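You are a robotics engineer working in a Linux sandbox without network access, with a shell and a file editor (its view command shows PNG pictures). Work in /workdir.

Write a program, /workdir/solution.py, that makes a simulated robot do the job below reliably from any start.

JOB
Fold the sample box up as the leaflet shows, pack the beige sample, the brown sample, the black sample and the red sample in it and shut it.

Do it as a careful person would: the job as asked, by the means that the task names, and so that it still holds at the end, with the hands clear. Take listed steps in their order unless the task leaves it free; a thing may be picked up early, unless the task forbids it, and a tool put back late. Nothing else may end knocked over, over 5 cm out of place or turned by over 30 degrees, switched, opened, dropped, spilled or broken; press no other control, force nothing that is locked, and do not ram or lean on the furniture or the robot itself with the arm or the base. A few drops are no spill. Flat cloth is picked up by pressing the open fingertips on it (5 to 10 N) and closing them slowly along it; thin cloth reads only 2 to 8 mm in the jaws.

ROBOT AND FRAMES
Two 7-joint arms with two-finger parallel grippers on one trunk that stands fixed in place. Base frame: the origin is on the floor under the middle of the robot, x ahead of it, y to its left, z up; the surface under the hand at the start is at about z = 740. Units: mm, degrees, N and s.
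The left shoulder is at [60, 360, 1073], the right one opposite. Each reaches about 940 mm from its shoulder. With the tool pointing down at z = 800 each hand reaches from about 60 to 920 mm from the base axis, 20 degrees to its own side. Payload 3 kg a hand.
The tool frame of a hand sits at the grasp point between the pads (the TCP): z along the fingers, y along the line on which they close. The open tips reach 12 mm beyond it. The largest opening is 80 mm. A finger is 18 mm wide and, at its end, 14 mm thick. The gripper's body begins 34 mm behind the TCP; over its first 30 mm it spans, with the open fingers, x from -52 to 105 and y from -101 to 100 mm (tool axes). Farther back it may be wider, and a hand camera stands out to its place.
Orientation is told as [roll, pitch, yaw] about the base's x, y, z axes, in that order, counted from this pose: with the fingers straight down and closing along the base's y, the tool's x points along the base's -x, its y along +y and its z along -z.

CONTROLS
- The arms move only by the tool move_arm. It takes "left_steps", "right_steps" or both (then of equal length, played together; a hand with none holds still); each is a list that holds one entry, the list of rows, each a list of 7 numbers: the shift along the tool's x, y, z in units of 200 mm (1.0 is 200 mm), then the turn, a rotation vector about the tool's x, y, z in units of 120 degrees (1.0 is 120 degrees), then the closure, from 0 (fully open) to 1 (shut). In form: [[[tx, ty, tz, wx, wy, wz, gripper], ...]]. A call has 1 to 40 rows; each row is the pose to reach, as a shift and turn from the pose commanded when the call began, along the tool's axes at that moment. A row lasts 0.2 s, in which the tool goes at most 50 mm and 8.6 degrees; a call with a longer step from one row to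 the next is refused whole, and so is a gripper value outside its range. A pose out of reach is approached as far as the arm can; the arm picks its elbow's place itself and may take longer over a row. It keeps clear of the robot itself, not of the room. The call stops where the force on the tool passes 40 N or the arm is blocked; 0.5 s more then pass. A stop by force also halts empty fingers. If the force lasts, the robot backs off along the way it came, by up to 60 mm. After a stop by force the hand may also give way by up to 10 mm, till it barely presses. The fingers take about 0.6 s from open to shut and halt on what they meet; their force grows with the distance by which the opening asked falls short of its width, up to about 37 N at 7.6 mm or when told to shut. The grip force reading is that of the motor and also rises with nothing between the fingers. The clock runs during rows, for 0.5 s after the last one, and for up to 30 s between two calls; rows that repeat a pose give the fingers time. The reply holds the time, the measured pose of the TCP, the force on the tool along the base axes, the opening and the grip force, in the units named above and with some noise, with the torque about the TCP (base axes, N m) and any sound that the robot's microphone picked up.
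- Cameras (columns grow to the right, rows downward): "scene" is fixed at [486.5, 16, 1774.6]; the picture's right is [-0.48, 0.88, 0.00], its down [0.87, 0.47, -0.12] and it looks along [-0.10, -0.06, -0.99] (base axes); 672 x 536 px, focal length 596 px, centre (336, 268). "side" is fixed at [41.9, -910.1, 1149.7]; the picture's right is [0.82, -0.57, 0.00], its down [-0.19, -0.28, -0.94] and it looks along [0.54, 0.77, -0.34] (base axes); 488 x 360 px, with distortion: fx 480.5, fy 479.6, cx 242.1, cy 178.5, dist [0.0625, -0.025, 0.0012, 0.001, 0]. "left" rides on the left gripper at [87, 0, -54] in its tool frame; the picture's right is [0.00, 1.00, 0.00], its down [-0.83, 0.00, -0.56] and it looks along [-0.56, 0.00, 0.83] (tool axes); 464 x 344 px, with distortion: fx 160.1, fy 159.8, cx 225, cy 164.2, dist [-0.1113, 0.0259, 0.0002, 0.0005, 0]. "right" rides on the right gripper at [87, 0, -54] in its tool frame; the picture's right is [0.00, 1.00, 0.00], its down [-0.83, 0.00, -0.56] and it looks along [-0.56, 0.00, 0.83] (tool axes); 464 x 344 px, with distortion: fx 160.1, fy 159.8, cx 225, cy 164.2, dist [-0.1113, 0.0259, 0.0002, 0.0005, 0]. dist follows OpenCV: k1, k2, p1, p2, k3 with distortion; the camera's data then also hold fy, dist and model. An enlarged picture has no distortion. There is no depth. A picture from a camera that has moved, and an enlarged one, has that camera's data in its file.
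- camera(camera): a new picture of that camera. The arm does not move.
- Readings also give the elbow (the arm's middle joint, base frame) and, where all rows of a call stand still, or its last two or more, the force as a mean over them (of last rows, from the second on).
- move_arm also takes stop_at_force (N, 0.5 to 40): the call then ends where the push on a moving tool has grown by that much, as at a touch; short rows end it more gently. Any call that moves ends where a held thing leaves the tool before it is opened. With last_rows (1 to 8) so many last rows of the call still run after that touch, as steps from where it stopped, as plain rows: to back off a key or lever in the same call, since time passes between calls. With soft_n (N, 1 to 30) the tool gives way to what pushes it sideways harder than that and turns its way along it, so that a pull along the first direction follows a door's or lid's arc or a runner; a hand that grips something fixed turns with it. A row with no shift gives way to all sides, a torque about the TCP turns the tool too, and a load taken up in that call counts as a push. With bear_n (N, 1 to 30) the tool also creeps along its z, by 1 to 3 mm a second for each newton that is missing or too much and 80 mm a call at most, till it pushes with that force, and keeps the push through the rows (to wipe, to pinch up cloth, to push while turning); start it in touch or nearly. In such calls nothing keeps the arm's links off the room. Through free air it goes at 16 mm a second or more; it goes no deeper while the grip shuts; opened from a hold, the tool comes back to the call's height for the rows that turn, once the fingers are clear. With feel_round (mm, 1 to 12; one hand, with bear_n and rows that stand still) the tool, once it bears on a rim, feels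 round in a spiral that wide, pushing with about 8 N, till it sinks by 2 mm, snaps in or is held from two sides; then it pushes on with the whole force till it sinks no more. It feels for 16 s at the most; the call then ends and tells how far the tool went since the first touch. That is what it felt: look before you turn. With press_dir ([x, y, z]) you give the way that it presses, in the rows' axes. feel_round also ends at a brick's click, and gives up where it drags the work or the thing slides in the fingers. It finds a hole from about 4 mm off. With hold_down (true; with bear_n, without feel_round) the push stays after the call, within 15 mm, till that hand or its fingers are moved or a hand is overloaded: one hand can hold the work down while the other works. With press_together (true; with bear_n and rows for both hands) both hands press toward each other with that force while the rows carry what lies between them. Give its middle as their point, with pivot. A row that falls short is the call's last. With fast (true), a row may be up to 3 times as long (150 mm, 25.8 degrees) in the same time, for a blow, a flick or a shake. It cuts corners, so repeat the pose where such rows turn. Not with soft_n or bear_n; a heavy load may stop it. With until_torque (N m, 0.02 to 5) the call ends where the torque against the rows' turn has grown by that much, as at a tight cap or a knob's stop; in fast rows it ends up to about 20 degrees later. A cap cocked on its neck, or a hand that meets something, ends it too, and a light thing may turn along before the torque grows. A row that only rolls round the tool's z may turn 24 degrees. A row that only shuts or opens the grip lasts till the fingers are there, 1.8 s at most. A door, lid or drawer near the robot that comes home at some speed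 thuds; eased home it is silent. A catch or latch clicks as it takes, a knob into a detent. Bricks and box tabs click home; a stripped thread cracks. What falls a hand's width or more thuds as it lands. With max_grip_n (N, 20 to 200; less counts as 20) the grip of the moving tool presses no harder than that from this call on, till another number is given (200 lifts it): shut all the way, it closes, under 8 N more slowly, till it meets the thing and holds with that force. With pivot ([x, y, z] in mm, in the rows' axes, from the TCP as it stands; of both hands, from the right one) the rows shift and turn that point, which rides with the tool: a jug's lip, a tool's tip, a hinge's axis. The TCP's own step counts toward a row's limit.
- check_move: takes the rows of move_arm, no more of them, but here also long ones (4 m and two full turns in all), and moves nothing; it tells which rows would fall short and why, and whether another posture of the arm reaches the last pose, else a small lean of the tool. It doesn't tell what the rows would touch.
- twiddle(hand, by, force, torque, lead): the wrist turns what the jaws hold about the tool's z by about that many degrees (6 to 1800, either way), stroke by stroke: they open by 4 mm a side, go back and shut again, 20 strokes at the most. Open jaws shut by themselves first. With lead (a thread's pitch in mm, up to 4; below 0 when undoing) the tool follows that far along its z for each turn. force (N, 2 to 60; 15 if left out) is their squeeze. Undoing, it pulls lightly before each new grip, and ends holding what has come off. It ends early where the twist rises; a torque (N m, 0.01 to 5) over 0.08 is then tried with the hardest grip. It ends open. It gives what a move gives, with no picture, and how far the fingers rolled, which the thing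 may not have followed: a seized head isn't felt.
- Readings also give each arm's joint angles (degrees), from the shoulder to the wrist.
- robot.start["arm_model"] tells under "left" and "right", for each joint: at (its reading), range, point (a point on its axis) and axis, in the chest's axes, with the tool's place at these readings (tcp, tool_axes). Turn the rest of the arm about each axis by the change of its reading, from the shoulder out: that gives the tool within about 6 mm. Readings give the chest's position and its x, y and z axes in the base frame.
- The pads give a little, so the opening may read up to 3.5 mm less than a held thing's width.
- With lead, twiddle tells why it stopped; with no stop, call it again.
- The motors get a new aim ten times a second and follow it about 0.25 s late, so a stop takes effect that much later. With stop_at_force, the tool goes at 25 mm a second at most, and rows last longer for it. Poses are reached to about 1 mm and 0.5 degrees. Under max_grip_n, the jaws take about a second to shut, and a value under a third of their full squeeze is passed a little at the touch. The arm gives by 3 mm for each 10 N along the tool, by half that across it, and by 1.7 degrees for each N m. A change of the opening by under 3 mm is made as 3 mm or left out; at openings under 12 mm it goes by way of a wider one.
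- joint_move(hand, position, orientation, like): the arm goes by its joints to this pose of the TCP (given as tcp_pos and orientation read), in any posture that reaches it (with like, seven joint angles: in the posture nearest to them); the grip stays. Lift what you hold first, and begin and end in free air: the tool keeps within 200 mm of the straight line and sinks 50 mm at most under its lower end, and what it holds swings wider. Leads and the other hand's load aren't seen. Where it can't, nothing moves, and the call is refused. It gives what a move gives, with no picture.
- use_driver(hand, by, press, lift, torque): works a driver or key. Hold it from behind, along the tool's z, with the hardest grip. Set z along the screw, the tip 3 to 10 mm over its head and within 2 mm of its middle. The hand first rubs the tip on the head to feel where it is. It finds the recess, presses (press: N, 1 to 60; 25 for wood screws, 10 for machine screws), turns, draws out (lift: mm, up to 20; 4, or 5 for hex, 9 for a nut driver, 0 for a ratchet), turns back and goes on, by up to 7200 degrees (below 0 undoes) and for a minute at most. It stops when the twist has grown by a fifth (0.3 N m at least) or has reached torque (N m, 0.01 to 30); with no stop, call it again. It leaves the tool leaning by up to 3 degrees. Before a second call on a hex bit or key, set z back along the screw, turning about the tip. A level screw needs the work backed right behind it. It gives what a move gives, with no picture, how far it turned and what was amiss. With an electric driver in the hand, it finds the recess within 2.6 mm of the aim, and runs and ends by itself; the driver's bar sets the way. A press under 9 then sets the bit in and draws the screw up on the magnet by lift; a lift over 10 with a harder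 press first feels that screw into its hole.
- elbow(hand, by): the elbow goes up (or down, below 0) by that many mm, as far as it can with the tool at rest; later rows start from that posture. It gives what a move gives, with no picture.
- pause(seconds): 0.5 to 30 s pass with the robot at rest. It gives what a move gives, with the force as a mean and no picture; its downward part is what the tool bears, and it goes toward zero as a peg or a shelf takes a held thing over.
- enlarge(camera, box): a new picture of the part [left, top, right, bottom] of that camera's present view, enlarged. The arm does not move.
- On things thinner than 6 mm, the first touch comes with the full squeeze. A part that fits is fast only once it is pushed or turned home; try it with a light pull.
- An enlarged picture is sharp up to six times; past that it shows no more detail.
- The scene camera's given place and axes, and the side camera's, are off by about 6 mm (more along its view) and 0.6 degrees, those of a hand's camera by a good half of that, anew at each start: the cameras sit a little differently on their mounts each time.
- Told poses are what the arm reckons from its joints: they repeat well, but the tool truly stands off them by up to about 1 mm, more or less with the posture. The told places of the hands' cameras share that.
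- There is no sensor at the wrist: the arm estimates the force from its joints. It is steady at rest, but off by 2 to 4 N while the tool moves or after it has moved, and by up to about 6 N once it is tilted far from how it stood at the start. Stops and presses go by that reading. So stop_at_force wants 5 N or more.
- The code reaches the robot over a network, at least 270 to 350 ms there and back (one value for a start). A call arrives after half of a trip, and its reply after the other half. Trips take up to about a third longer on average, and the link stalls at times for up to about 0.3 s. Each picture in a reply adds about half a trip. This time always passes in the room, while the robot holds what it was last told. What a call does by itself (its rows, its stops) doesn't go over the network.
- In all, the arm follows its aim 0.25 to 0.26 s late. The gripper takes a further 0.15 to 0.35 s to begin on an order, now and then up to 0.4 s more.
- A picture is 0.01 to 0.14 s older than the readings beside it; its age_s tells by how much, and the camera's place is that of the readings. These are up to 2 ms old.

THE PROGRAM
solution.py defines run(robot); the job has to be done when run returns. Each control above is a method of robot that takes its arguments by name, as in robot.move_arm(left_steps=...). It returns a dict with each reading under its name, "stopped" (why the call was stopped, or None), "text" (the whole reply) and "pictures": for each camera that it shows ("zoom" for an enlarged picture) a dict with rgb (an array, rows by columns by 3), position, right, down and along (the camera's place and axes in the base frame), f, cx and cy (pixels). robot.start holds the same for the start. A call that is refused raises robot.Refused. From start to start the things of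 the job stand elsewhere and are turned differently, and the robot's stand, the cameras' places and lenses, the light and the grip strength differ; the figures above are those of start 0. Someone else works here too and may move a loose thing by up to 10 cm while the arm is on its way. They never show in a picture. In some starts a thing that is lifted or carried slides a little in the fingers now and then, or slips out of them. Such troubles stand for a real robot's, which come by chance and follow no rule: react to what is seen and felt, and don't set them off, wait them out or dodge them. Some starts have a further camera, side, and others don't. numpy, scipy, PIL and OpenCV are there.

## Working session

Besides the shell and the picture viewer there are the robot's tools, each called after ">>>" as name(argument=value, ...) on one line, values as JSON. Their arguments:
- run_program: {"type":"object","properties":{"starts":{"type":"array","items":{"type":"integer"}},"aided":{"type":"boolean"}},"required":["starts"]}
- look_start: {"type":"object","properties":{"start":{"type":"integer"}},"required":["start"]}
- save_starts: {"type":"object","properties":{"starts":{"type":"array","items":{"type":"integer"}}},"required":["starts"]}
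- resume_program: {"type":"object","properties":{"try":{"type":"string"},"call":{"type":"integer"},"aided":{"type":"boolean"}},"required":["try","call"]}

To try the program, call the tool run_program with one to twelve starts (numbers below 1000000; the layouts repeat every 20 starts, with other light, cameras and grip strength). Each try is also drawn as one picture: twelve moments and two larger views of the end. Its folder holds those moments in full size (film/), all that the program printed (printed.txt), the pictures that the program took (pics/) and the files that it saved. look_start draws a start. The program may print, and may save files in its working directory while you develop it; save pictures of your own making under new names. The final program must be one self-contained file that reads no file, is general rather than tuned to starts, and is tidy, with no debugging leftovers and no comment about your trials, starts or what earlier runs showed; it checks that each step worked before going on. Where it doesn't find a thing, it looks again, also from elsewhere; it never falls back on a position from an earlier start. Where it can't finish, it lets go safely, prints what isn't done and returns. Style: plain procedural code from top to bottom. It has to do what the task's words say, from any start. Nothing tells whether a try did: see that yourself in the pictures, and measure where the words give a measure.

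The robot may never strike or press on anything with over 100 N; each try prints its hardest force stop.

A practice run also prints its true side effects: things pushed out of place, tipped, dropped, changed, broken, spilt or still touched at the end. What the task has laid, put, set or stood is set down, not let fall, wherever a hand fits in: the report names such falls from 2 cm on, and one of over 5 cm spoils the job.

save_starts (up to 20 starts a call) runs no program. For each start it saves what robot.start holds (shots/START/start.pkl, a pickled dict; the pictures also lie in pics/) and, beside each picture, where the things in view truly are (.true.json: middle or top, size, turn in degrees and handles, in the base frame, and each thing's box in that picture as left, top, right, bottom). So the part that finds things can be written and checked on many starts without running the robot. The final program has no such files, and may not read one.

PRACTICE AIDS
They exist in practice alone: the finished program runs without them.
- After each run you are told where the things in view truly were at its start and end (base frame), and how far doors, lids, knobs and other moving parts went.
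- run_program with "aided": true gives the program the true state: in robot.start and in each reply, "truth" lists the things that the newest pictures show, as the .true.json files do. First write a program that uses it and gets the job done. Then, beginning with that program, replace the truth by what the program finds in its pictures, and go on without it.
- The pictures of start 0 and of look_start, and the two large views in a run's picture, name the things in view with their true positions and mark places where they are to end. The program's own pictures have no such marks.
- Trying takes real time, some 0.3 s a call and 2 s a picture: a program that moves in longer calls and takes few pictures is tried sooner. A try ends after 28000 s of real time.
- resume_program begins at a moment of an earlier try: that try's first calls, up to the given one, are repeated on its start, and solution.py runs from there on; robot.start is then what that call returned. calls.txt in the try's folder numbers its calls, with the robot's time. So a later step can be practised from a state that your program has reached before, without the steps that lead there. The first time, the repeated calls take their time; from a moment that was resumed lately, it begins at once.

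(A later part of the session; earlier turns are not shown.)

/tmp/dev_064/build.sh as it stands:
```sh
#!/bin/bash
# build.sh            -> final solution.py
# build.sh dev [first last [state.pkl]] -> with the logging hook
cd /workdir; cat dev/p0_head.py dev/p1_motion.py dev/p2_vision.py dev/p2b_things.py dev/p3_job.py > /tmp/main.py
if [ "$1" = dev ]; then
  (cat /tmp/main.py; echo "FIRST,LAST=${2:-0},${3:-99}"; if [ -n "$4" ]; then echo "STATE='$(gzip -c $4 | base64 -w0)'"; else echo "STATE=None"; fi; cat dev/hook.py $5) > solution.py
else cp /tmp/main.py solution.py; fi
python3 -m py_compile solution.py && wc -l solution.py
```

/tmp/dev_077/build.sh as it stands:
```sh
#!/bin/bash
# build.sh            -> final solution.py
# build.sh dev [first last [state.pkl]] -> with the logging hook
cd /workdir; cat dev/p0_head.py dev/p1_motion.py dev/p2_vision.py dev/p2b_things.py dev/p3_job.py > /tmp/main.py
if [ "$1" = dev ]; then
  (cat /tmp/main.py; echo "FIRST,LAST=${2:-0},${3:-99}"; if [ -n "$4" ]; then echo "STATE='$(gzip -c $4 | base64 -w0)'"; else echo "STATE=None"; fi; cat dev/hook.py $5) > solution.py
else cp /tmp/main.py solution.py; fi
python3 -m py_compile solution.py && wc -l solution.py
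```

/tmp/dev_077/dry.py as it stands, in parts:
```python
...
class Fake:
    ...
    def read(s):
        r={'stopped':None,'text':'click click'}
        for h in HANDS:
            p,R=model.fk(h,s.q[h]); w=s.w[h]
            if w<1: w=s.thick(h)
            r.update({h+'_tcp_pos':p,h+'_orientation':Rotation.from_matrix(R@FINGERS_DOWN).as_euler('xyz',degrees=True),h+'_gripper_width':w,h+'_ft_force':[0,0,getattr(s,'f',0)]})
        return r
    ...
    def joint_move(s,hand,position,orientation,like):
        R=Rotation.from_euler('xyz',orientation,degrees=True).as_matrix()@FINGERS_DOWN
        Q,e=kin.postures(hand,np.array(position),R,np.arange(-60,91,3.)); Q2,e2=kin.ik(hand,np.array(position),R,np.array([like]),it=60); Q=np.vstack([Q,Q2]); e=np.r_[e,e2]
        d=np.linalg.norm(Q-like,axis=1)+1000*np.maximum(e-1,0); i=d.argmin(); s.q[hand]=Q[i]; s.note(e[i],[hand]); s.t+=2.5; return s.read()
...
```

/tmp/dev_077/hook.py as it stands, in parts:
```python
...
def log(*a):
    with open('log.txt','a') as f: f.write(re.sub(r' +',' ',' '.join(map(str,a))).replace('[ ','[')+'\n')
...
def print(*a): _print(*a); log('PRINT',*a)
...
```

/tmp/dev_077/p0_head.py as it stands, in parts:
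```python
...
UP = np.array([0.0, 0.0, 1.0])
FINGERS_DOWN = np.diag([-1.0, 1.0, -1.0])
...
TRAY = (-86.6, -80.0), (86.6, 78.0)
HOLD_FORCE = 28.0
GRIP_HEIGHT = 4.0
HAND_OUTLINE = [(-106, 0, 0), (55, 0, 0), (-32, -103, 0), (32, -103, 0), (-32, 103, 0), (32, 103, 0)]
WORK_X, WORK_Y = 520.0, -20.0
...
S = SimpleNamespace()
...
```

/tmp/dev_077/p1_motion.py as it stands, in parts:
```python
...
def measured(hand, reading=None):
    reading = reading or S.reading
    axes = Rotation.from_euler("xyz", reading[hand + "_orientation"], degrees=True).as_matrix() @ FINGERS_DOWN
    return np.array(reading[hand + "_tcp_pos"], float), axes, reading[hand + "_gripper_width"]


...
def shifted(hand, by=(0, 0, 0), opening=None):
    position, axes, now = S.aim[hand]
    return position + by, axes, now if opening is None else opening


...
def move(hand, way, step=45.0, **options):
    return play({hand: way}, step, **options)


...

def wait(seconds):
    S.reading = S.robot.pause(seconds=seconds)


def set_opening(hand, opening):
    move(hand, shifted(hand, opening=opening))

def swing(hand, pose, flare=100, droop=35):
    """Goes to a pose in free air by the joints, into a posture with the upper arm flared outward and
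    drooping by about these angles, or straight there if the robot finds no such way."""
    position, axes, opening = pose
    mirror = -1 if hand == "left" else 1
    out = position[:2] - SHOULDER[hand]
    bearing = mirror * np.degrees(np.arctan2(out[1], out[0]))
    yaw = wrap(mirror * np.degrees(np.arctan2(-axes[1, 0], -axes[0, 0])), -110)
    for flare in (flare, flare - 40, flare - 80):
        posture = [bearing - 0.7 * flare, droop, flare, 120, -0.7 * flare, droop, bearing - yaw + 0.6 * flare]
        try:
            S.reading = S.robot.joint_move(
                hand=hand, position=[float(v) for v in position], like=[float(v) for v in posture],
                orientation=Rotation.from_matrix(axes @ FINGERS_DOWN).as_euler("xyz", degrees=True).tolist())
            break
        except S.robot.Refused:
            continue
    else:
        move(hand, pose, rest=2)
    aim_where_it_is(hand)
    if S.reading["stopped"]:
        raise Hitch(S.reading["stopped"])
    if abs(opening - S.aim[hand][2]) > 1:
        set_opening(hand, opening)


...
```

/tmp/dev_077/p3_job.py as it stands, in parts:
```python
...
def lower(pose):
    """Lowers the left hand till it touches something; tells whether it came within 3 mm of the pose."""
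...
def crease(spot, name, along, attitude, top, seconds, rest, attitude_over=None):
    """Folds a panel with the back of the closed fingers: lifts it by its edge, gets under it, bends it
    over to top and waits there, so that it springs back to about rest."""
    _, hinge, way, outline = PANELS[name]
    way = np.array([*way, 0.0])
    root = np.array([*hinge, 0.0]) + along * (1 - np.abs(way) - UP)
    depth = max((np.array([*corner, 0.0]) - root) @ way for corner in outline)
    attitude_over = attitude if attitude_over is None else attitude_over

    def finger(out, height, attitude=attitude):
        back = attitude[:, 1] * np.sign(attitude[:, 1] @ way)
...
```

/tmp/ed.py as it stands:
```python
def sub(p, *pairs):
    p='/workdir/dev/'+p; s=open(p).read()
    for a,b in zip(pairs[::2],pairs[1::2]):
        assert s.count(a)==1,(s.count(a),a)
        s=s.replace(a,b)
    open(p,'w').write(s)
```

```bash
cd /workdir && cat /tmp/ed.py && python3 - <<'E'
exec(open('/tmp/ed.py').read())
sub('p1_motion.py','''    for flare in (flare, flare - 40, flare - 80):
        posture = [bearing - 0.7 * flare, droop, flare, 120, -0.7 * flare, droop, bearing - yaw + 0.6 * flare]
        try:
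            S.reading = S.robot.joint_move(
                hand=hand, position=[float(v) for v in position], like=[float(v) for v in posture],
                orientation=Rotation.from_matrix(axes @ FINGERS_DOWN).as_euler("xyz", degrees=True).tolist())
            break
        except S.robot.Refused:
            continue
    else:
        move(hand, pose, rest=2)
''','''    posture = [bearing - 0.7 * flare, droop, flare, 120, -0.7 * flare, droop, bearing - yaw + 0.6 * flare]
    try:
        S.reading = S.robot.joint_move(
            hand=hand, position=[float(v) for v in position], like=[float(v) for v in posture],
            orientation=Rotation.from_matrix(axes @ FINGERS_DOWN).as_euler("xyz", degrees=True).tolist())
    except S.robot.Refused:
        move(hand, pose, rest=2)
''')
sub('p3_job.py','''    over to top and waits there, so that it springs back to about rest."""''','''    over to top and waits there, so that it springs back to about rest.  Where the arm gives way to the card
    by more than usual, it aims that much lower."""''')
sub('p3_job.py','''    wait(seconds)
    push = ''','''    wait(seconds)
    short = measured(hand)[0][2] - S.aim[hand][0][2] - USUAL_GIVE
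    if short > 0.5:
        move(hand, shifted(hand, -min(1.2 * short, 6) * UP), 2)
        wait(seconds)
    push = ''')
sub('p0_head.py','''HOLD_FORCE = 28.0
''','''HOLD_FORCE = 28.0
USUAL_GIVE = 4.2
''')
E
dev/build.sh dev; python3 - <<'E'
import re,glob,numpy as np
# table heights and give in earlier runs
for d in sorted(glob.glob('/workdir/runs/076_*')):
    L=open(d+'/log.txt').read().split('\n')
    print(d[-3:],[re.search(r'R\[(.*?)\]',l).group(1).split()[2] for l in L[:170] if 'touch_table:1009' in l and 'R[' in l])
E
```

```text
def sub(p, *pairs):
    p='/workdir/dev/'+p; s=open(p).read()
    for a,b in zip(pairs[::2],pairs[1::2]):
        assert s.count(a)==1,(s.count(a),a)
        s=s.replace(a,b)
    open(p,'w').write(s)
1600 solution.py
125 ['1.2', '1.2', '-3.']
130 ['1.6', '1.8', '1.4']
160 ['1.1', '-3.1', '-1.8']
161 ['1.3', '1.', '1.']
165 ['1.', '0.8']
179 ['1.6', '-3.5', '-2.2']
```

>>> run_program(starts=[219,239,200,225,221,215,217,204,203,212], aided=true)

```text
start 219: the program ran to its end; ended at 915 s after 427 calls; force stops 0; side effects: none; picture: runs/081_start219/film.png
truly, at the start (base frame, mm): sample box middle [660.0, -255.0, 741.0], turned 173.0 degrees; sample middle [799.0, 25.0, 749.0], turned 10.0 degrees; sample box inside top [660.0, -257.0, 743.0], turned 173.0 degrees; sample middle [615.0, 87.0, 749.0], turned -107.0 degrees; sample middle [644.0, 246.0, 749.0], turned -47.0 degrees; sample middle [765.0, 253.0, 749.0], turned -84.0 degrees; sample box right side middle [551.0, -242.0, 741.0], turned to 0.0 degrees (shut 90.0, open 0.0); sample box right front ear middle [563.0, -135.0, 741.0], turned to -0.0 degrees (shut 90.0, open 0.0); sample box right back ear middle [539.0, -346.0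, 741.0], turned to 0.0 degrees (shut 90.0, open 0.0); sample box front wall middle [672.0, -150.0, 741.0], turned to -0.0 degrees (shut 90.0, open 0.0); sample box wall top middle [675.0, -124.0, 741.0], turned to -0.0 degrees (shut 90.0, open 0.0); sample box inner wall middle [678.0, -97.0, 741.0], turned to 0.0 degrees (shut 90.0, open 0.0); sample box back wall middle [648.0, -359.0, 741.0], turned to -0.0 degrees (shut 90.0, open 0.0); sample box right lid wing middle [536.0, -450.0, 741.0], turned to 0.0 degrees (shut 90.0, open 0.0); sample box left side middle [769.0, -268.0, 741.0], turned to 0.0 degrees (shut 90.0, open 0.0); sample box left front ear middle [782.0, -161.0, 741.0], turned to -0.0 degrees (shut 90.0, open 0.0)
truly, at the end (base frame, mm): sample box middle [646.0, -15.0, 741.0], turned 177.0 degrees; sample middle [594.0, -3.0, 752.0], turned 87.0 degrees; sample box inside top [646.0, -17.0, 743.0], turned 177.0 degrees; sample middle [647.0, -6.0, 752.0], turned -93.0 degrees; sample middle [699.0, -9.0, 752.0], turned -93.0 degrees; sample middle [644.0, -65.0, 752.0], turned 177.0 degrees; sample box wall top middle [650.0, 63.0, 789.0], turned to 83.5 degrees (shut 90.0, open 0.0); sample box right front ear middle [593.0, 66.0, 765.0], turned to 89.6 degrees (shut 90.0, open 0.0); sample box front wall middle [650.0, 67.0, 765.0], turned to 89.4 degrees (shut 90.0, open 0.0); sample box inner wall middle [650.0, 60.0, 766.0], turned to 95.6 degrees (shut 90.0, open 0.0); sample box lid flap middle [649.0, 55.0, 768.0], turned to 86.5 degrees (shut 90.0, open 0.0); sample box left front ear middle [707.0, 61.0, 765.0], turned to 89.6 degrees (shut 90.0, open 0.0); sample box right side middle [560.0, -11.0, 765.0], turned to 89.9 degrees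 (shut 90.0, open 0.0); sample box right lid wing middle [564.0, -15.0, 770.0], turned to 89.7 degrees (shut 90.0, open 0.0); sample box right back ear middle [582.0, -91.0, 765.0], turned to 89.4 degrees (shut 90.0, open 0.0); sample box back wall middle [642.0, -98.0, 765.0], turned to 87.3 degrees (shut 90.0, open 0.0)
truly, parts that move: sample box right side turns from 90 (shut) to 0 (open) degrees: 0 at the start, 0 to 154.5 on the way, 89.9 at the end; sample box right front ear turns from 90 (shut) to 0 (open) degrees: -0 at the start, -58.3 to 156.6 on the way, 89.6 at the end; sample box right back ear turns from 90 (shut) to 0 (open) degrees: 0 at the start, -58.3 to 162.2 on the way, 89.4 at the end; sample box front wall turns from 90 (shut) to 0 (open) degrees: -0 at the start, -0 to 90.7 on the way, 89.4 at the end; sample box wall top turns from 90 (shut) to 0 (open) degrees: -0 at the start, -0.5 to 98.3 on the way, 83.5 at the end; sample box inner wall turns from 90 (shut) to 0 (open) degrees: 0 at the start, 0 to 108.5 on the way, 95.6 at the end; sample box back wall turns from 90 (shut) to 0 (open) degrees: -0 at the start, -0 to 90.6 on the way, 87.3 at the end; sample box right lid wing turns from 90 (shut) to 0 (open) degrees: 0 at the start, 0 to 152.3 on the way, 89.7 at the end
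The box is folded, packed and shut.

start 239: the program ran to its end; ended at 1041 s after 491 calls; force stops 2, the hardest at 40 N; side effects: none; picture: runs/081_start239/film.png
truly, at the start (base frame, mm): sample box middle [660.0, -255.0, 741.0], turned 173.0 degrees; sample middle [799.0, 26.0, 749.0], turned 10.0 degrees; sample box inside top [660.0, -256.0, 743.0], turned 173.0 degrees; sample middle [615.0, 87.0, 749.0], turned -107.0 degrees; sample middle [643.0, 247.0, 749.0], turned -47.0 degrees; sample middle [765.0, 253.0, 749.0], turned -84.0 degrees; sample box right side middle [551.0, -242.0, 741.0], turned to 0.0 degrees (shut 90.0, open 0.0); sample box right front ear middle [563.0, -135.0, 741.0], turned to -0.0 degrees (shut 90.0, open 0.0); sample box front wall middle [672.0, -150.0, 741.0], turned to -0.0 degrees (shut 90.0, open 0.0); sample box right back ear middle [539.0, -346.0, 741.0], turned to 0.0 degrees (shut 90.0, open 0.0); sample box wall top middle [675.0, -123.0, 741.0], turned to -0.0 degrees (shut 90.0, open 0.0); sample box inner wall middle [678.0, -97.0, 741.0], turned to 0.0 degrees (shut 90.0, open 0.0); sample box back wall middle [648.0, -359.0, 741.0], turned to -0.0 degrees (shut 90.0, open 0.0); sample box left side middle [770.0, -267.0, 741.0], turned to 0.0 degrees (shut 90.0, open 0.0); sample box left front ear middle [782.0, -161.0, 741.0], turned to -0.0 degrees (shut 90.0, open 0.0); sample box right lid wing middle [537.0, -450.0, 741.0], turned to 0.0 degrees (shut 90.0, open 0.0)
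truly, at the end (base frame, mm): sample box middle [653.0, -15.0, 741.0], turned 179.0 degrees; sample middle [599.0, -6.0, 752.0], turned 89.0 degrees; sample box inside top [653.0, -17.0, 743.0], turned 179.0 degrees; sample middle [654.0, -8.0, 752.0], turned -92.0 degrees; sample middle [706.0, -8.0, 752.0], turned -91.0 degrees; sample middle [651.0, -68.0, 752.0], turned 179.0 degrees; sample box wall top middle [655.0, 63.0, 789.0], turned to 82.3 degrees (shut 90.0, open 0.0); sample box right front ear middle [598.0, 64.0, 765.0], turned to 89.6 degrees (shut 90.0, open 0.0); sample box front wall middle [655.0, 66.0, 765.0], turned to 89.4 degrees (shut 90.0, open 0.0); sample box lid flap middle [655.0, 55.0, 773.0], turned to 87.8 degrees (shut 90.0, open 0.0); sample box inner wall middle [655.0, 59.0, 766.0], turned to 96.7 degrees (shut 90.0, open 0.0); sample box left front ear middle [713.0, 62.0, 765.0], turned to 89.6 degrees (shut 90.0, open 0.0); sample box right lid wing middle [572.0, -17.0, 772.0], turned to 92.0 degrees (shut 90.0, open 0.0); sample box right side middle [566.0, -13.0, 765.0], turned to 89.4 degrees (shut 90.0, open 0.0); sample box right back ear middle [591.0, -92.0, 765.0], turned to 89.4 degrees (shut 90.0, open 0.0); sample box lid middle [653.0, -23.0, 790.0], turned to 91.6 degrees (shut 90.0, open 0.0)
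truly, parts that move: sample box right side turns from 90 (shut) to 0 (open) degrees: 0 at the start, 0 to 154.2 on the way, 89.4 at the end; sample box right front ear turns from 90 (shut) to 0 (open) degrees: -0 at the start, -57.2 to 157.5 on the way, 89.6 at the end; sample box front wall turns from 90 (shut) to 0 (open) degrees: -0 at the start, -0 to 90.7 on the way, 89.4 at the end; sample box right back ear turns from 90 (shut) to 0 (open) degrees: 0 at the start, -57.2 to 159.8 on the way, 89.4 at the end; sample box wall top turns from 90 (shut) to 0 (open) degrees: -0 at the start, -0.5 to 98.1 on the way, 82.3 at the end; sample box inner wall turns from 90 (shut) to 0 (open) degrees: 0 at the start, 0 to 110.1 on the way, 96.7 at the end; sample box back wall turns from 90 (shut) to 0 (open) degrees: -0 at the start, -0 to 90.6 on the way, 87.2 at the end; sample box left side turns from 90 (shut) to 0 (open) degrees: 0 at the start, 0 to 154 on the way, 89.4 at the end
The box is folded, packed and shut.

start 200: the program ran to its end; ended at 980 s after 446 calls; force stops 1, the hardest at 40 N; side effects: none; picture: runs/081_start200/film.png
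truly, at the start (base frame, mm): sample box middle [405.0, -167.0, 741.0], turned -169.0 degrees; sample middle [653.0, 170.0, 749.0], turned -1.0 degrees; sample box inside top [406.0, -168.0, 743.0], turned -169.0 degrees; sample middle [431.0, 159.0, 749.0], turned -92.0 degrees; sample middle [575.0, 78.0, 749.0], turned 35.0 degrees; sample middle [629.0, -69.0, 749.0], turned -152.0 degrees; sample box left side middle [513.0, -145.0, 741.0], turned to 0.0 degrees (shut 90.0, open 0.0); sample box left back ear middle [533.0, -248.0, 741.0], turned to 0.0 degrees (shut 90.0, open 0.0); sample box back wall middle [426.0, -270.0, 741.0], turned to -0.0 degrees (shut 90.0, open 0.0); sample box left front ear middle [492.0, -40.0, 741.0], turned to -0.0 degrees (shut 90.0, open 0.0); sample box front wall middle [385.0, -64.0, 741.0], turned to -0.0 degrees (shut 90.0, open 0.0); sample box left lid wing middle [544.0, -352.0, 741.0], turned to 0.0 degrees (shut 90.0, open 0.0); sample box lid middle [445.0, -368.0, 741.0], turned to 0.0 degrees (shut 90.0, open 0.0); sample box wall top middle [380.0, -37.0, 741.0], turned to -0.0 degrees (shut 90.0, open 0.0); sample box right side middle [297.0, -188.0, 741.0], turned to 0.0 degrees (shut 90.0, open 0.0); sample box right back ear middle [318.0, -291.0, 741.0], turned to 0.0 degrees (shut 90.0, open 0.0)
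truly, at the end (base frame, mm): sample box middle [415.0, -8.0, 741.0], turned -178.0 degrees; sample middle [361.0, -1.0, 752.0], turned 92.0 degrees; sample box inside top [415.0, -9.0, 743.0], turned -178.0 degrees; sample middle [415.0, 0.0, 752.0], turned -88.0 degrees; sample middle [471.0, 2.0, 752.0], turned 91.0 degrees; sample middle [417.0, -59.0, 752.0], turned -178.0 degrees; leaflet middle [727.0, -374.0, 873.0], turned -98.0 degrees; sample box wall top middle [413.0, 71.0, 789.0], turned to 87.6 degrees (shut 90.0, open 0.0); sample box left front ear middle [470.0, 72.0, 765.0], turned to 89.6 degrees (shut 90.0, open 0.0); sample box front wall middle [413.0, 74.0, 765.0], turned to 89.4 degrees (shut 90.0, open 0.0); sample box inner wall middle [413.0, 67.0, 766.0], turned to 91.5 degrees (shut 90.0, open 0.0); sample box lid flap middle [413.0, 62.0, 768.0], turned to 86.4 degrees (shut 90.0, open 0.0); sample box right front ear middle [355.0, 69.0, 765.0], turned to 89.6 degrees (shut 90.0, open 0.0); sample box lid middle [415.0, -15.0, 788.0], turned to 93.3 degrees (shut 90.0, open 0.0); sample box left side middle [502.0, -5.0, 765.0], turned to 89.7 degrees (shut 90.0, open 0.0); sample box left lid wing middle [496.0, -10.0, 770.0], turned to 91.8 degrees (shut 90.0, open 0.0)
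truly, parts that move: sample box left side turns from 90 (shut) to 0 (open) degrees: 0 at the start, 0 to 156 on the way, 89.7 at the end; sample box left back ear turns from 90 (shut) to 0 (open) degrees: 0 at the start, -63 to 159.2 on the way, 89.4 at the end; sample box back wall turns from 90 (shut) to 0 (open) degrees: -0 at the start, -0 to 90.6 on the way, 87.3 at the end; sample box left front ear turns from 90 (shut) to 0 (open) degrees: -0 at the start, -63 to 157.4 on the way, 89.6 at the end; sample box front wall turns from 90 (shut) to 0 (open) degrees: -0 at the start, -0 to 90.6 on the way, 89.4 at the end; sample box left lid wing turns from 90 (shut) to 0 (open) degrees: 0 at the start, 0 to 155.7 on the way, 91.8 at the end; sample box lid turns from 90 (shut) to 0 (open) degrees: 0 at the start, -0.8 to 93.6 on the way, 93.3 at the end; sample box wall top turns from 90 (shut) to 0 (open) degrees: -0 at the start, -0.5 to 98 on the way, 87.6 at the end
move the red sample aside: the sample slipped out of the fingers
The box is folded, packed and shut.

start 225: the program ran to its end; ended at 971 s after 452 calls; force stops 2, the hardest at 40 N; side effects: none; picture: runs/081_start225/film.png
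truly, at the start (base frame, mm): sample box middle [388.0, -197.0, 741.0], turned 174.0 degrees; sample middle [542.0, 206.0, 749.0], turned 38.0 degrees; sample box inside top [388.0, -199.0, 743.0], turned 174.0 degrees; sample middle [336.0, 262.0, 749.0], turned 175.0 degrees; sample middle [448.0, 137.0, 749.0], turned 74.0 degrees; sample middle [356.0, 118.0, 749.0], turned -160.0 degrees; leaflet middle [706.0, -83.0, 873.0], turned -83.0 degrees; sample box left side middle [498.0, -209.0, 741.0], turned to 0.0 degrees (shut 90.0, open 0.0); sample box left front ear middle [509.0, -102.0, 741.0], turned to -0.0 degrees (shut 90.0, open 0.0); sample box left back ear middle [486.0, -313.0, 741.0], turned to 0.0 degrees (shut 90.0, open 0.0); sample box front wall middle [400.0, -92.0, 741.0], turned to -0.0 degrees (shut 90.0, open 0.0); sample box wall top middle [403.0, -66.0, 741.0], turned to -0.0 degrees (shut 90.0, open 0.0); sample box inner wall middle [406.0, -39.0, 741.0], turned to 0.0 degrees (shut 90.0, open 0.0); sample box back wall middle [377.0, -302.0, 741.0], turned to -0.0 degrees (shut 90.0, open 0.0); sample box left lid wing middle [465.0, -415.0, 741.0], turned to 0.0 degrees (shut 90.0, open 0.0); sample box lid middle [366.0, -401.0, 741.0], turned to 0.0 degrees (shut 90.0, open 0.0)
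truly, at the end (base frame, mm): sample box middle [369.0, -1.0, 741.0], turned 180.0 degrees; sample middle [316.0, 8.0, 752.0], turned 91.0 degrees; sample box inside top [369.0, -3.0, 743.0], turned 180.0 degrees; sample middle [368.0, 7.0, 752.0], turned -90.0 degrees; sample middle [423.0, 7.0, 752.0], turned 90.0 degrees; sample middle [369.0, -53.0, 752.0], turned 180.0 degrees; sample box wall top middle [369.0, 77.0, 789.0], turned to 86.9 degrees (shut 90.0, open 0.0); sample box left front ear middle [426.0, 77.0, 765.0], turned to 89.6 degrees (shut 90.0, open 0.0); sample box front wall middle [369.0, 81.0, 765.0], turned to 89.4 degrees (shut 90.0, open 0.0); sample box inner wall middle [369.0, 74.0, 766.0], turned to 92.2 degrees (shut 90.0, open 0.0); sample box lid flap middle [369.0, 69.0, 767.0], turned to 86.2 degrees (shut 90.0, open 0.0); sample box right front ear middle [311.0, 77.0, 765.0], turned to 89.6 degrees (shut 90.0, open 0.0); sample box left side middle [455.0, -2.0, 765.0], turned to 89.7 degrees (shut 90.0, open 0.0); sample box left lid wing middle [450.0, -6.0, 769.0], turned to 90.9 degrees (shut 90.0, open 0.0); sample box lid middle [369.0, -8.0, 787.0], turned to 93.4 degrees (shut 90.0, open 0.0); sample box left back ear middle [428.0, -80.0, 765.0], turned to 89.4 degrees (shut 90.0, open 0.0)
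truly, parts that move: sample box left side turns from 90 (shut) to 0 (open) degrees: 0 at the start, 0 to 154.5 on the way, 89.7 at the end; sample box left front ear turns from 90 (shut) to 0 (open) degrees: -0 at the start, -58 to 154.1 on the way, 89.6 at the end; sample box left back ear turns from 90 (shut) to 0 (open) degrees: 0 at the start, -58 to 158.1 on the way, 89.4 at the end; sample box front wall turns from 90 (shut) to 0 (open) degrees: -0 at the start, -0 to 90.7 on the way, 89.4 at the end; sample box wall top turns from 90 (shut) to 0 (open) degrees: -0 at the start, -0.5 to 98.1 on the way, 86.9 at the end; sample box inner wall turns from 90 (shut) to 0 (open) degrees: 0 at the start, 0 to 108.9 on the way, 92.2 at the end; sample box back wall turns from 90 (shut) to 0 (open) degrees: -0 at the start, -0 to 90.6 on the way, 87.4 at the end; sample box left lid wing turns from 90 (shut) to 0 (open) degrees: 0 at the start, 0 to 154.3 on the way, 90.9 at the end
move the black sample aside: the sample slipped out of the fingers
The box is folded, packed and shut.

start 221: the program ran to its end; ended at 961 s after 451 calls; force stops 6, the hardest at 40 N; side effects: none; picture: runs/081_start221/film.png
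truly, at the start (base frame, mm): sample box middle [358.0, -285.0, 741.0], turned -177.0 degrees; sample middle [443.0, -17.0, 749.0], turned -157.0 degrees; sample box inside top [359.0, -286.0, 743.0], turned -177.0 degrees; sample middle [361.0, 87.0, 749.0], turned -63.0 degrees; sample middle [345.0, 220.0, 749.0], turned 116.0 degrees; sample middle [609.0, 140.0, 749.0], turned 37.0 degrees; leaflet middle [734.0, -181.0, 873.0], turned -90.0 degrees; sample box left back ear middle [473.0, -384.0, 741.0], turned to 0.0 degrees (shut 90.0, open 0.0); sample box left side middle [469.0, -280.0, 741.0], turned to 0.0 degrees (shut 90.0, open 0.0); sample box left lid wing middle [468.0, -488.0, 741.0], turned to 0.0 degrees (shut 90.0, open 0.0); sample box left front ear middle [463.0, -172.0, 741.0], turned to -0.0 degrees (shut 90.0, open 0.0); sample box back wall middle [363.0, -390.0, 741.0], turned to -0.0 degrees (shut 90.0, open 0.0); sample box lid middle [368.0, -490.0, 741.0], turned to 0.0 degrees (shut 90.0, open 0.0); sample box front wall middle [353.0, -180.0, 741.0], turned to -0.0 degrees (shut 90.0, open 0.0); sample box wall top middle [352.0, -153.0, 741.0], turned to -0.0 degrees (shut 90.0, open 0.0); sample box inner wall middle [351.0, -126.0, 741.0], turned to 0.0 degrees (shut 90.0, open 0.0)
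truly, at the end (base frame, mm): sample box middle [398.0, -13.0, 741.0], turned 180.0 degrees; sample middle [345.0, -3.0, 752.0], turned -90.0 degrees; sample box inside top [398.0, -14.0, 743.0], turned 180.0 degrees; sample middle [398.0, -4.0, 752.0], turned -91.0 degrees; sample middle [451.0, -4.0, 752.0], turned 91.0 degrees; sample middle [398.0, -63.0, 752.0], turned 0.0 degrees; sample box wall top middle [398.0, 66.0, 789.0], turned to 86.0 degrees (shut 90.0, open 0.0); sample box left front ear middle [456.0, 65.0, 765.0], turned to 89.6 degrees (shut 90.0, open 0.0); sample box front wall middle [398.0, 69.0, 765.0], turned to 89.4 degrees (shut 90.0, open 0.0); sample box inner wall middle [398.0, 62.0, 766.0], turned to 93.1 degrees (shut 90.0, open 0.0); sample box lid flap middle [398.0, 57.0, 764.0], turned to 85.1 degrees (shut 90.0, open 0.0); sample box right front ear middle [341.0, 66.0, 765.0], turned to 89.6 degrees (shut 90.0, open 0.0); leaflet middle [734.0, -181.0, 873.0], turned -90.0 degrees; sample box left back ear middle [458.0, -91.0, 765.0], turned to 89.4 degrees (shut 90.0, open 0.0); sample box left side middle [484.0, -13.0, 765.0], turned to 89.8 degrees (shut 90.0, open 0.0); sample box back wall middle [398.0, -95.0, 765.0], turned to 87.5 degrees (shut 90.0, open 0.0)
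truly, parts that move: sample box left back ear turns from 90 (shut) to 0 (open) degrees: 0 at the start, -57.3 to 157.1 on the way, 89.4 at the end; sample box left side turns from 90 (shut) to 0 (open) degrees: 0 at the start, 0 to 154.1 on the way, 89.8 at the end; sample box left lid wing turns from 90 (shut) to 0 (open) degrees: 0 at the start, 0 to 155.7 on the way, 91.8 at the end; sample box left front ear turns from 90 (shut) to 0 (open) degrees: -0 at the start, -55.3 to 157.9 on the way, 89.6 at the end; sample box back wall turns from 90 (shut) to 0 (open) degrees: -0 at the start, -0 to 90.6 on the way, 87.5 at the end; sample box lid turns from 90 (shut) to 0 (open) degrees: 0 at the start, -1.1 to 94.7 on the way, 94.6 at the end; sample box front wall turns from 90 (shut) to 0 (open) degrees: -0 at the start, -0 to 90.6 on the way, 89.4 at the end; sample box wall top turns from 90 (shut) to 0 (open) degrees: -0 at the start, -0.5 to 98.2 on the way, 86 at the end
The box is folded, packed and shut.

start 215: the program ran to its end; ended at 967 s after 440 calls; force stops 0; side effects: none; picture: runs/081_start215/film.png
truly, at the start (base frame, mm): sample box middle [568.0, -189.0, 741.0], turned 154.0 degrees; sample middle [656.0, 59.0, 749.0], turned 128.0 degrees; sample box inside top [567.0, -191.0, 743.0], turned 154.0 degrees; sample middle [576.0, 125.0, 749.0], turned 91.0 degrees; sample middle [699.0, 187.0, 749.0], turned -36.0 degrees; sample middle [754.0, 88.0, 749.0], turned -10.0 degrees; sample box right back ear middle [423.0, -236.0, 741.0], turned to 0.0 degrees (shut 90.0, open 0.0); sample box back wall middle [522.0, -284.0, 741.0], turned to -0.0 degrees (shut 90.0, open 0.0); sample box right lid wing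 middle [387.0, -333.0, 741.0], turned to 0.0 degrees (shut 90.0, open 0.0); sample box lid middle [478.0, -374.0, 741.0], turned to -0.0 degrees (shut 90.0, open 0.0); sample box right side middle [468.0, -141.0, 741.0], turned to 0.0 degrees (shut 90.0, open 0.0); sample box left back ear middle [621.0, -331.0, 741.0], turned to 0.0 degrees (shut 90.0, open 0.0); sample box left lid wing middle [567.0, -420.0, 741.0], turned to 0.0 degrees (shut 90.0, open 0.0); sample box lid flap middle [437.0, -460.0, 741.0], turned to 0.0 degrees (shut 90.0, open 0.0); sample box left side middle [667.0, -237.0, 741.0], turned to 0.0 degrees (shut 90.0, open 0.0); sample box right front ear middle [515.0, -45.0, 741.0], turned to -0.0 degrees (shut 90.0, open 0.0)
truly, at the end (base frame, mm): sample box middle [600.0, -16.0, 741.0], turned 178.0 degrees; sample middle [548.0, -7.0, 752.0], turned 88.0 degrees; sample box inside top [600.0, -18.0, 743.0], turned 178.0 degrees; sample middle [600.0, -8.0, 752.0], turned 87.0 degrees; sample middle [653.0, -10.0, 752.0], turned 87.0 degrees; sample middle [599.0, -68.0, 752.0], turned 0.0 degrees; sample box wall top middle [602.0, 63.0, 789.0], turned to 87.8 degrees (shut 90.0, open 0.0); sample box right front ear middle [545.0, 64.0, 765.0], turned to 89.6 degrees (shut 90.0, open 0.0); sample box front wall middle [602.0, 66.0, 765.0], turned to 89.4 degrees (shut 90.0, open 0.0); sample box inner wall middle [602.0, 59.0, 766.0], turned to 91.3 degrees (shut 90.0, open 0.0); sample box lid flap middle [602.0, 54.0, 763.0], turned to 84.7 degrees (shut 90.0, open 0.0); sample box left front ear middle [660.0, 61.0, 765.0], turned to 89.6 degrees (shut 90.0, open 0.0); sample box back wall middle [597.0, -98.0, 765.0], turned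 to 87.5 degrees (shut 90.0, open 0.0); sample box lid middle [600.0, -23.0, 785.0], turned to 95.0 degrees (shut 90.0, open 0.0); sample box right back ear middle [537.0, -92.0, 765.0], turned to 89.4 degrees (shut 90.0, open 0.0); sample box right side middle [513.0, -13.0, 765.0], turned to 89.7 degrees (shut 90.0, open 0.0)
truly, parts that move: sample box right back ear turns from 90 (shut) to 0 (open) degrees: 0 at the start, -53.7 to 158.5 on the way, 89.4 at the end; sample box back wall turns from 90 (shut) to 0 (open) degrees: -0 at the start, -0 to 90.6 on the way, 87.5 at the end; sample box right lid wing turns from 90 (shut) to 0 (open) degrees: 0 at the start, 0 to 155.6 on the way, 91.8 at the end; sample box lid turns from 90 (shut) to 0 (open) degrees: -0 at the start, -0.7 to 95 on the way, 95 at the end; sample box right side turns from 90 (shut) to 0 (open) degrees: 0 at the start, 0 to 153.1 on the way, 89.7 at the end; sample box left back ear turns from 90 (shut) to 0 (open) degrees: 0 at the start, -60.6 to 158.4 on the way, 89.4 at the end; sample box left lid wing turns from 90 (shut) to 0 (open) degrees: 0 at the start, 0 to 154.2 on the way, 90.9 at the end; sample box lid flap turns from 90 (shut) to 0 (open) degrees: 0 at the start, 0 to 132.1 on the way, 84.7 at the end
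The box is folded, packed and shut.

start 217: the program ran to its end; ended at 1018 s after 470 calls; force stops 6, the hardest at 45 N; side effects: none; picture: runs/081_start217/film.png
truly, at the start (base frame, mm): sample box middle [467.0, -171.0, 741.0], turned 159.0 degrees; sample middle [358.0, 53.0, 749.0], turned -139.0 degrees; sample box inside top [467.0, -173.0, 743.0], turned 159.0 degrees; sample middle [510.0, 329.0, 749.0], turned 1.0 degrees; sample middle [441.0, 157.0, 749.0], turned -22.0 degrees; sample middle [583.0, 243.0, 749.0], turned 85.0 degrees; leaflet middle [849.0, -88.0, 873.0], turned -82.0 degrees; sample box left front ear middle [609.0, -111.0, 741.0], turned to -0.0 degrees (shut 90.0, open 0.0); sample box left side middle [570.0, -212.0, 741.0], turned to 0.0 degrees (shut 90.0, open 0.0); sample box front wall middle [506.0, -73.0, 741.0], turned to -0.0 degrees (shut 90.0, open 0.0); sample box left back ear middle [532.0, -309.0, 741.0], turned to 0.0 degrees (shut 90.0, open 0.0); sample box wall top middle [516.0, -48.0, 741.0], turned to -0.0 degrees (shut 90.0, open 0.0); sample box inner wall middle [525.0, -24.0, 741.0], turned to 0.0 degrees (shut 90.0, open 0.0); sample box back wall middle [429.0, -269.0, 741.0], turned to -0.0 degrees (shut 90.0, open 0.0); sample box left lid wing middle [485.0, -402.0, 741.0], turned to 0.0 degrees (shut 90.0, open 0.0); sample box right front ear middle [404.0, -31.0, 741.0], turned to -0.0 degrees (shut 90.0, open 0.0)
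truly, at the end (base frame, mm): sample box middle [509.0, -13.0, 741.0], turned -178.0 degrees; sample middle [456.0, -7.0, 752.0], turned -88.0 degrees; sample box inside top [509.0, -15.0, 743.0], turned -178.0 degrees; sample middle [509.0, -5.0, 752.0], turned 92.0 degrees; sample middle [562.0, -3.0, 752.0], turned 92.0 degrees; sample middle [511.0, -65.0, 752.0], turned 5.0 degrees; sample box wall top middle [507.0, 65.0, 789.0], turned to 84.4 degrees (shut 90.0, open 0.0); sample box front wall middle [507.0, 68.0, 765.0], turned to 89.4 degrees (shut 90.0, open 0.0); sample box inner wall middle [507.0, 61.0, 766.0], turned to 94.7 degrees (shut 90.0, open 0.0); sample box left front ear middle [564.0, 66.0, 765.0], turned to 89.6 degrees (shut 90.0, open 0.0); sample box right front ear middle [450.0, 63.0, 765.0], turned to 89.6 degrees (shut 90.0, open 0.0); sample box lid flap middle [507.0, 57.0, 763.0], turned to 84.9 degrees (shut 90.0, open 0.0); sample box lid middle [509.0, -21.0, 786.0], turned to 94.7 degrees (shut 90.0, open 0.0); sample box back wall middle [511.0, -96.0, 765.0], turned to 87.5 degrees (shut 90.0, open 0.0); sample box right back ear middle [451.0, -94.0, 765.0], turned to 89.4 degrees (shut 90.0, open 0.0); sample box left back ear middle [571.0, -90.0, 765.0], turned to 89.4 degrees (shut 90.0, open 0.0)
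truly, parts that move: sample box left front ear turns from 90 (shut) to 0 (open) degrees: -0 at the start, -61.6 to 157.2 on the way, 89.6 at the end; sample box left side turns from 90 (shut) to 0 (open) degrees: 0 at the start, 0 to 155.8 on the way, 89.9 at the end; sample box front wall turns from 90 (shut) to 0 (open) degrees: -0 at the start, -0 to 90.5 on the way, 89.4 at the end; sample box left back ear turns from 90 (shut) to 0 (open) degrees: 0 at the start, -62.8 to 159.4 on the way, 89.4 at the end; sample box wall top turns from 90 (shut) to 0 (open) degrees: -0 at the start, -0.5 to 98.2 on the way, 84.4 at the end; sample box inner wall turns from 90 (shut) to 0 (open) degrees: 0 at the start, 0 to 109.2 on the way, 94.7 at the end; sample box back wall turns from 90 (shut) to 0 (open) degrees: -0 at the start, -0.2 to 90.7 on the way, 87.5 at the end; sample box left lid wing turns from 90 (shut) to 0 (open) degrees: 0 at the start, 0 to 154.7 on the way, 91.1 at the end
fold a side up: stopped in row 7 (right hand): the force on the tool passed its limit at 45 N (the readings are from after the stop); the commanded pose is now the measured one
pack the black sample: the sample slipped out of the fingers
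The box is folded, packed and shut.

start 204: the program ran to its end; ended at 1000 s after 474 calls; force stops 1, the hardest at 40 N; side effects: none; picture: runs/081_start204/film.png
truly, at the start (base frame, mm): sample box middle [608.0, -133.0, 741.0], turned -169.0 degrees; sample middle [411.0, 203.0, 749.0], turned -64.0 degrees; sample box inside top [608.0, -135.0, 743.0], turned -169.0 degrees; sample middle [406.0, -32.0, 749.0], turned 37.0 degrees; sample middle [525.0, 257.0, 749.0], turned 22.0 degrees; sample middle [546.0, 141.0, 749.0], turned 45.0 degrees; sample box right side middle [500.0, -154.0, 741.0], turned to 0.0 degrees (shut 90.0, open 0.0); sample box right back ear middle [519.0, -257.0, 741.0], turned to 0.0 degrees (shut 90.0, open 0.0); sample box back wall middle [627.0, -237.0, 741.0], turned to -0.0 degrees (shut 90.0, open 0.0); sample box right front ear middle [480.0, -48.0, 741.0], turned to -0.0 degrees (shut 90.0, open 0.0); sample box right lid wing middle [548.0, -357.0, 741.0], turned to 0.0 degrees (shut 90.0, open 0.0); sample box front wall middle [588.0, -30.0, 741.0], turned to -0.0 degrees (shut 90.0, open 0.0); sample box lid middle [646.0, -335.0, 741.0], turned to 0.0 degrees (shut 90.0, open 0.0); sample box wall top middle [583.0, -4.0, 741.0], turned to -0.0 degrees (shut 90.0, open 0.0); sample box left side middle [716.0, -113.0, 741.0], turned to 0.0 degrees (shut 90.0, open 0.0); sample box left back ear middle [735.0, -216.0, 741.0], turned to 0.0 degrees (shut 90.0, open 0.0)
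truly, at the end (base frame, mm): sample box middle [509.0, -7.0, 741.0], turned -179.0 degrees; sample middle [456.0, 1.0, 752.0], turned -89.0 degrees; sample box inside top [509.0, -9.0, 743.0], turned -179.0 degrees; sample middle [509.0, 3.0, 752.0], turned 92.0 degrees; sample middle [561.0, 3.0, 752.0], turned 91.0 degrees; sample middle [509.0, -58.0, 752.0], turned -1.0 degrees; sample box wall top middle [507.0, 71.0, 789.0], turned to 82.5 degrees (shut 90.0, open 0.0); sample box front wall middle [507.0, 75.0, 765.0], turned to 89.4 degrees (shut 90.0, open 0.0); sample box inner wall middle [507.0, 68.0, 766.0], turned to 96.6 degrees (shut 90.0, open 0.0); sample box left front ear middle [565.0, 73.0, 765.0], turned to 89.6 degrees (shut 90.0, open 0.0); sample box lid flap middle [507.0, 63.0, 766.0], turned to 85.9 degrees (shut 90.0, open 0.0); sample box right front ear middle [450.0, 70.0, 765.0], turned to 89.6 degrees (shut 90.0, open 0.0); sample box lid middle [509.0, -14.0, 787.0], turned to 93.8 degrees (shut 90.0, open 0.0); sample box left side middle [596.0, -5.0, 765.0], turned to 89.6 degrees (shut 90.0, open 0.0); sample box left lid wing middle [591.0, -10.0, 769.0], turned to 89.9 degrees (shut 90.0, open 0.0); sample box back wall middle [511.0, -90.0, 765.0], turned to 87.4 degrees (shut 90.0, open 0.0)
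truly, parts that move: sample box right side turns from 90 (shut) to 0 (open) degrees: 0 at the start, 0 to 153.3 on the way, 89.6 at the end; sample box right back ear turns from 90 (shut) to 0 (open) degrees: 0 at the start, -54.1 to 157.6 on the way, 89.4 at the end; sample box back wall turns from 90 (shut) to 0 (open) degrees: -0 at the start, -0 to 90.7 on the way, 87.4 at the end; sample box right front ear turns from 90 (shut) to 0 (open) degrees: -0 at the start, -54.1 to 159.3 on the way, 89.6 at the end; sample box right lid wing turns from 90 (shut) to 0 (open) degrees: 0 at the start, 0 to 153.4 on the way, 90.2 at the end; sample box front wall turns from 90 (shut) to 0 (open) degrees: -0 at the start, -0 to 90.7 on the way, 89.4 at the end; sample box lid turns from 90 (shut) to 0 (open) degrees: 0 at the start, -0.6 to 94.2 on the way, 93.8 at the end; sample box wall top turns from 90 (shut) to 0 (open) degrees: -0 at the start, -0.5 to 97.6 on the way, 82.5 at the end
lock the front wall: the tabs were not heard to click
The box is folded, packed and shut.

start 203: the program ran to its end; ended at 891 s after 405 calls; force stops 0; side effects: none; picture: runs/081_start203/film.png
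truly, at the start (base frame, mm): sample box middle [562.0, -94.0, 741.0], turned -155.0 degrees; sample middle [462.0, 308.0, 749.0], turned 89.0 degrees; sample box inside top [563.0, -96.0, 743.0], turned -155.0 degrees; sample middle [385.0, 152.0, 749.0], turned 142.0 degrees; sample middle [603.0, 279.0, 749.0], turned -78.0 degrees; sample middle [502.0, 170.0, 749.0], turned -165.0 degrees; sample box back wall middle [607.0, -190.0, 741.0], turned to -0.0 degrees (shut 90.0, open 0.0); sample box left side middle [662.0, -47.0, 741.0], turned to 0.0 degrees (shut 90.0, open 0.0); sample box left back ear middle [706.0, -142.0, 741.0], turned to 0.0 degrees (shut 90.0, open 0.0); sample box right side middle [463.0, -142.0, 741.0], turned to 0.0 degrees (shut 90.0, open 0.0); sample box front wall middle [517.0, 1.0, 741.0], turned to -0.0 degrees (shut 90.0, open 0.0); sample box right back ear middle [508.0, -236.0, 741.0], turned to 0.0 degrees (shut 90.0, open 0.0); leaflet middle [858.0, -122.0, 873.0], turned -77.0 degrees; sample box wall top middle [506.0, 25.0, 741.0], turned to -0.0 degrees (shut 90.0, open 0.0); sample box lid middle [650.0, -280.0, 741.0], turned to 0.0 degrees (shut 90.0, open 0.0); sample box left front ear middle [616.0, 50.0, 741.0], turned to -0.0 degrees (shut 90.0, open 0.0)
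truly, at the end (base frame, mm): sample box middle [485.0, -10.0, 741.0], turned -179.0 degrees; sample middle [430.0, -1.0, 752.0], turned 91.0 degrees; sample box inside top [485.0, -11.0, 743.0], turned -179.0 degrees; sample middle [487.0, -1.0, 752.0], turned -89.0 degrees; sample middle [536.0, 0.0, 752.0], turned -90.0 degrees; sample middle [486.0, -61.0, 752.0], turned -179.0 degrees; sample box wall top middle [485.0, 69.0, 789.0], turned to 85.9 degrees (shut 90.0, open 0.0); sample box front wall middle [485.0, 72.0, 765.0], turned to 89.4 degrees (shut 90.0, open 0.0); sample box inner wall middle [485.0, 65.0, 766.0], turned to 93.2 degrees (shut 90.0, open 0.0); sample box left front ear middle [542.0, 69.0, 765.0], turned to 89.6 degrees (shut 90.0, open 0.0); sample box lid flap middle [485.0, 61.0, 768.0], turned to 86.4 degrees (shut 90.0, open 0.0); sample box right front ear middle [427.0, 68.0, 765.0], turned to 89.6 degrees (shut 90.0, open 0.0); sample box lid middle [486.0, -17.0, 788.0], turned to 93.2 degrees (shut 90.0, open 0.0); sample box back wall middle [486.0, -92.0, 765.0], turned to 87.3 degrees (shut 90.0, open 0.0); sample box left side middle [572.0, -9.0, 765.0], turned to 89.8 degrees (shut 90.0, open 0.0); sample box left lid wing middle [567.0, -13.0, 770.0], turned to 91.4 degrees (shut 90.0, open 0.0)
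truly, parts that move: sample box back wall turns from 90 (shut) to 0 (open) degrees: -0 at the start, -0 to 90.6 on the way, 87.3 at the end; sample box left side turns from 90 (shut) to 0 (open) degrees: 0 at the start, 0 to 154.8 on the way, 89.8 at the end; sample box left back ear turns from 90 (shut) to 0 (open) degrees: 0 at the start, -59.4 to 158.4 on the way, 89.4 at the end; sample box right side turns from 90 (shut) to 0 (open) degrees: 0 at the start, 0 to 152.6 on the way, 89.7 at the end; sample box front wall turns from 90 (shut) to 0 (open) degrees: -0 at the start, -0 to 91.3 on the way, 89.4 at the end; sample box right back ear turns from 90 (shut) to 0 (open) degrees: 0 at the start, -51.5 to 155.6 on the way, 89.4 at the end; sample box wall top turns from 90 (shut) to 0 (open) degrees: -0 at the start, -0.5 to 97.4 on the way, 85.9 at the end; sample box lid turns from 90 (shut) to 0 (open) degrees: 0 at the start, -0.7 to 93.4 on the way, 93.2 at the end
The box is folded, packed and shut.

start 212: the program ran to its end; ended at 927 s after 447 calls; force stops 2, the hardest at 40 N; side effects: none; picture: runs/081_start212/film.png
truly, at the start (base frame, mm): sample box middle [433.0, -136.0, 741.0], turned -141.0 degrees; sample middle [347.0, 308.0, 749.0], turned 61.0 degrees; sample box inside top [434.0, -137.0, 743.0], turned -141.0 degrees; sample middle [435.0, 181.0, 749.0], turned -97.0 degrees; sample middle [547.0, 171.0, 749.0], turned -8.0 degrees; sample middle [347.0, 150.0, 749.0], turned 15.0 degrees; sample box left back ear middle [584.0, -149.0, 741.0], turned to 0.0 degrees (shut 90.0, open 0.0); sample box back wall middle [498.0, -218.0, 741.0], turned to -0.0 degrees (shut 90.0, open 0.0); sample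 box left lid wing middle [641.0, -237.0, 741.0], turned to 0.0 degrees (shut 90.0, open 0.0); sample box left side middle [519.0, -67.0, 741.0], turned to 0.0 degrees (shut 90.0, open 0.0); sample box lid middle [560.0, -296.0, 741.0], turned to 0.0 degrees (shut 90.0, open 0.0); sample box right back ear middle [412.0, -286.0, 741.0], turned to 0.0 degrees (shut 90.0, open 0.0); sample box right lid wing middle [484.0, -361.0, 741.0], turned to 0.0 degrees (shut 90.0, open 0.0); sample box right side middle [346.0, -204.0, 741.0], turned to 0.0 degrees (shut 90.0, open 0.0); sample box lid flap middle [620.0, -371.0, 741.0], turned to 0.0 degrees (shut 90.0, open 0.0); sample box left front ear middle [452.0, 17.0, 741.0], turned to -0.0 degrees (shut 90.0, open 0.0)
truly, at the end (base frame, mm): sample box middle [501.0, -11.0, 741.0], turned -179.0 degrees; sample middle [448.0, -4.0, 752.0], turned 91.0 degrees; sample box inside top [501.0, -13.0, 743.0], turned -179.0 degrees; sample middle [501.0, -2.0, 752.0], turned -89.0 degrees; sample middle [553.0, -2.0, 752.0], turned 91.0 degrees; sample middle [504.0, -62.0, 752.0], turned 4.0 degrees; sample box wall top middle [500.0, 67.0, 789.0], turned to 86.5 degrees (shut 90.0, open 0.0); sample box front wall middle [500.0, 71.0, 765.0], turned to 89.4 degrees (shut 90.0, open 0.0); sample box lid flap middle [500.0, 59.0, 773.0], turned to 87.9 degrees (shut 90.0, open 0.0); sample box inner wall middle [500.0, 64.0, 766.0], turned to 92.6 degrees (shut 90.0, open 0.0); sample box left front ear middle [557.0, 68.0, 765.0], turned to 89.6 degrees (shut 90.0, open 0.0); sample box right front ear middle [443.0, 66.0, 765.0], turned to 89.6 degrees (shut 90.0, open 0.0); sample box lid middle [501.0, -18.0,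 790.0], turned to 91.4 degrees (shut 90.0, open 0.0); sample box back wall middle [503.0, -94.0, 765.0], turned to 87.2 degrees (shut 90.0, open 0.0); sample box left lid wing middle [583.0, -13.0, 772.0], turned to 91.2 degrees (shut 90.0, open 0.0); sample box left side middle [588.0, -10.0, 765.0], turned to 89.9 degrees (shut 90.0, open 0.0)
truly, parts that move: sample box left back ear turns from 90 (shut) to 0 (open) degrees: 0 at the start, -62.2 to 157.8 on the way, 89.4 at the end; sample box back wall turns from 90 (shut) to 0 (open) degrees: -0 at the start, -0 to 90.6 on the way, 87.2 at the end; sample box left lid wing turns from 90 (shut) to 0 (open) degrees: 0 at the start, 0 to 154.8 on the way, 91.2 at the end; sample box left side turns from 90 (shut) to 0 (open) degrees: 0 at the start, 0 to 155.6 on the way, 89.9 at the end; sample box lid turns from 90 (shut) to 0 (open) degrees: 0 at the start, -0.8 to 92.2 on the way, 91.4 at the end; sample box right back ear turns from 90 (shut) to 0 (open) degrees: 0 at the start, -57 to 158.3 on the way, 89.4 at the end; sample box right lid wing turns from 90 (shut) to 0 (open) degrees: 0 at the start, 0 to 155.5 on the way, 91.4 at the end; sample box right side turns from 90 (shut) to 0 (open) degrees: 0 at the start, 0 to 154 on the way, 89.8 at the end
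pack the brown sample: the sample slipped out of the fingers
The box is folded, packed and shut.
```

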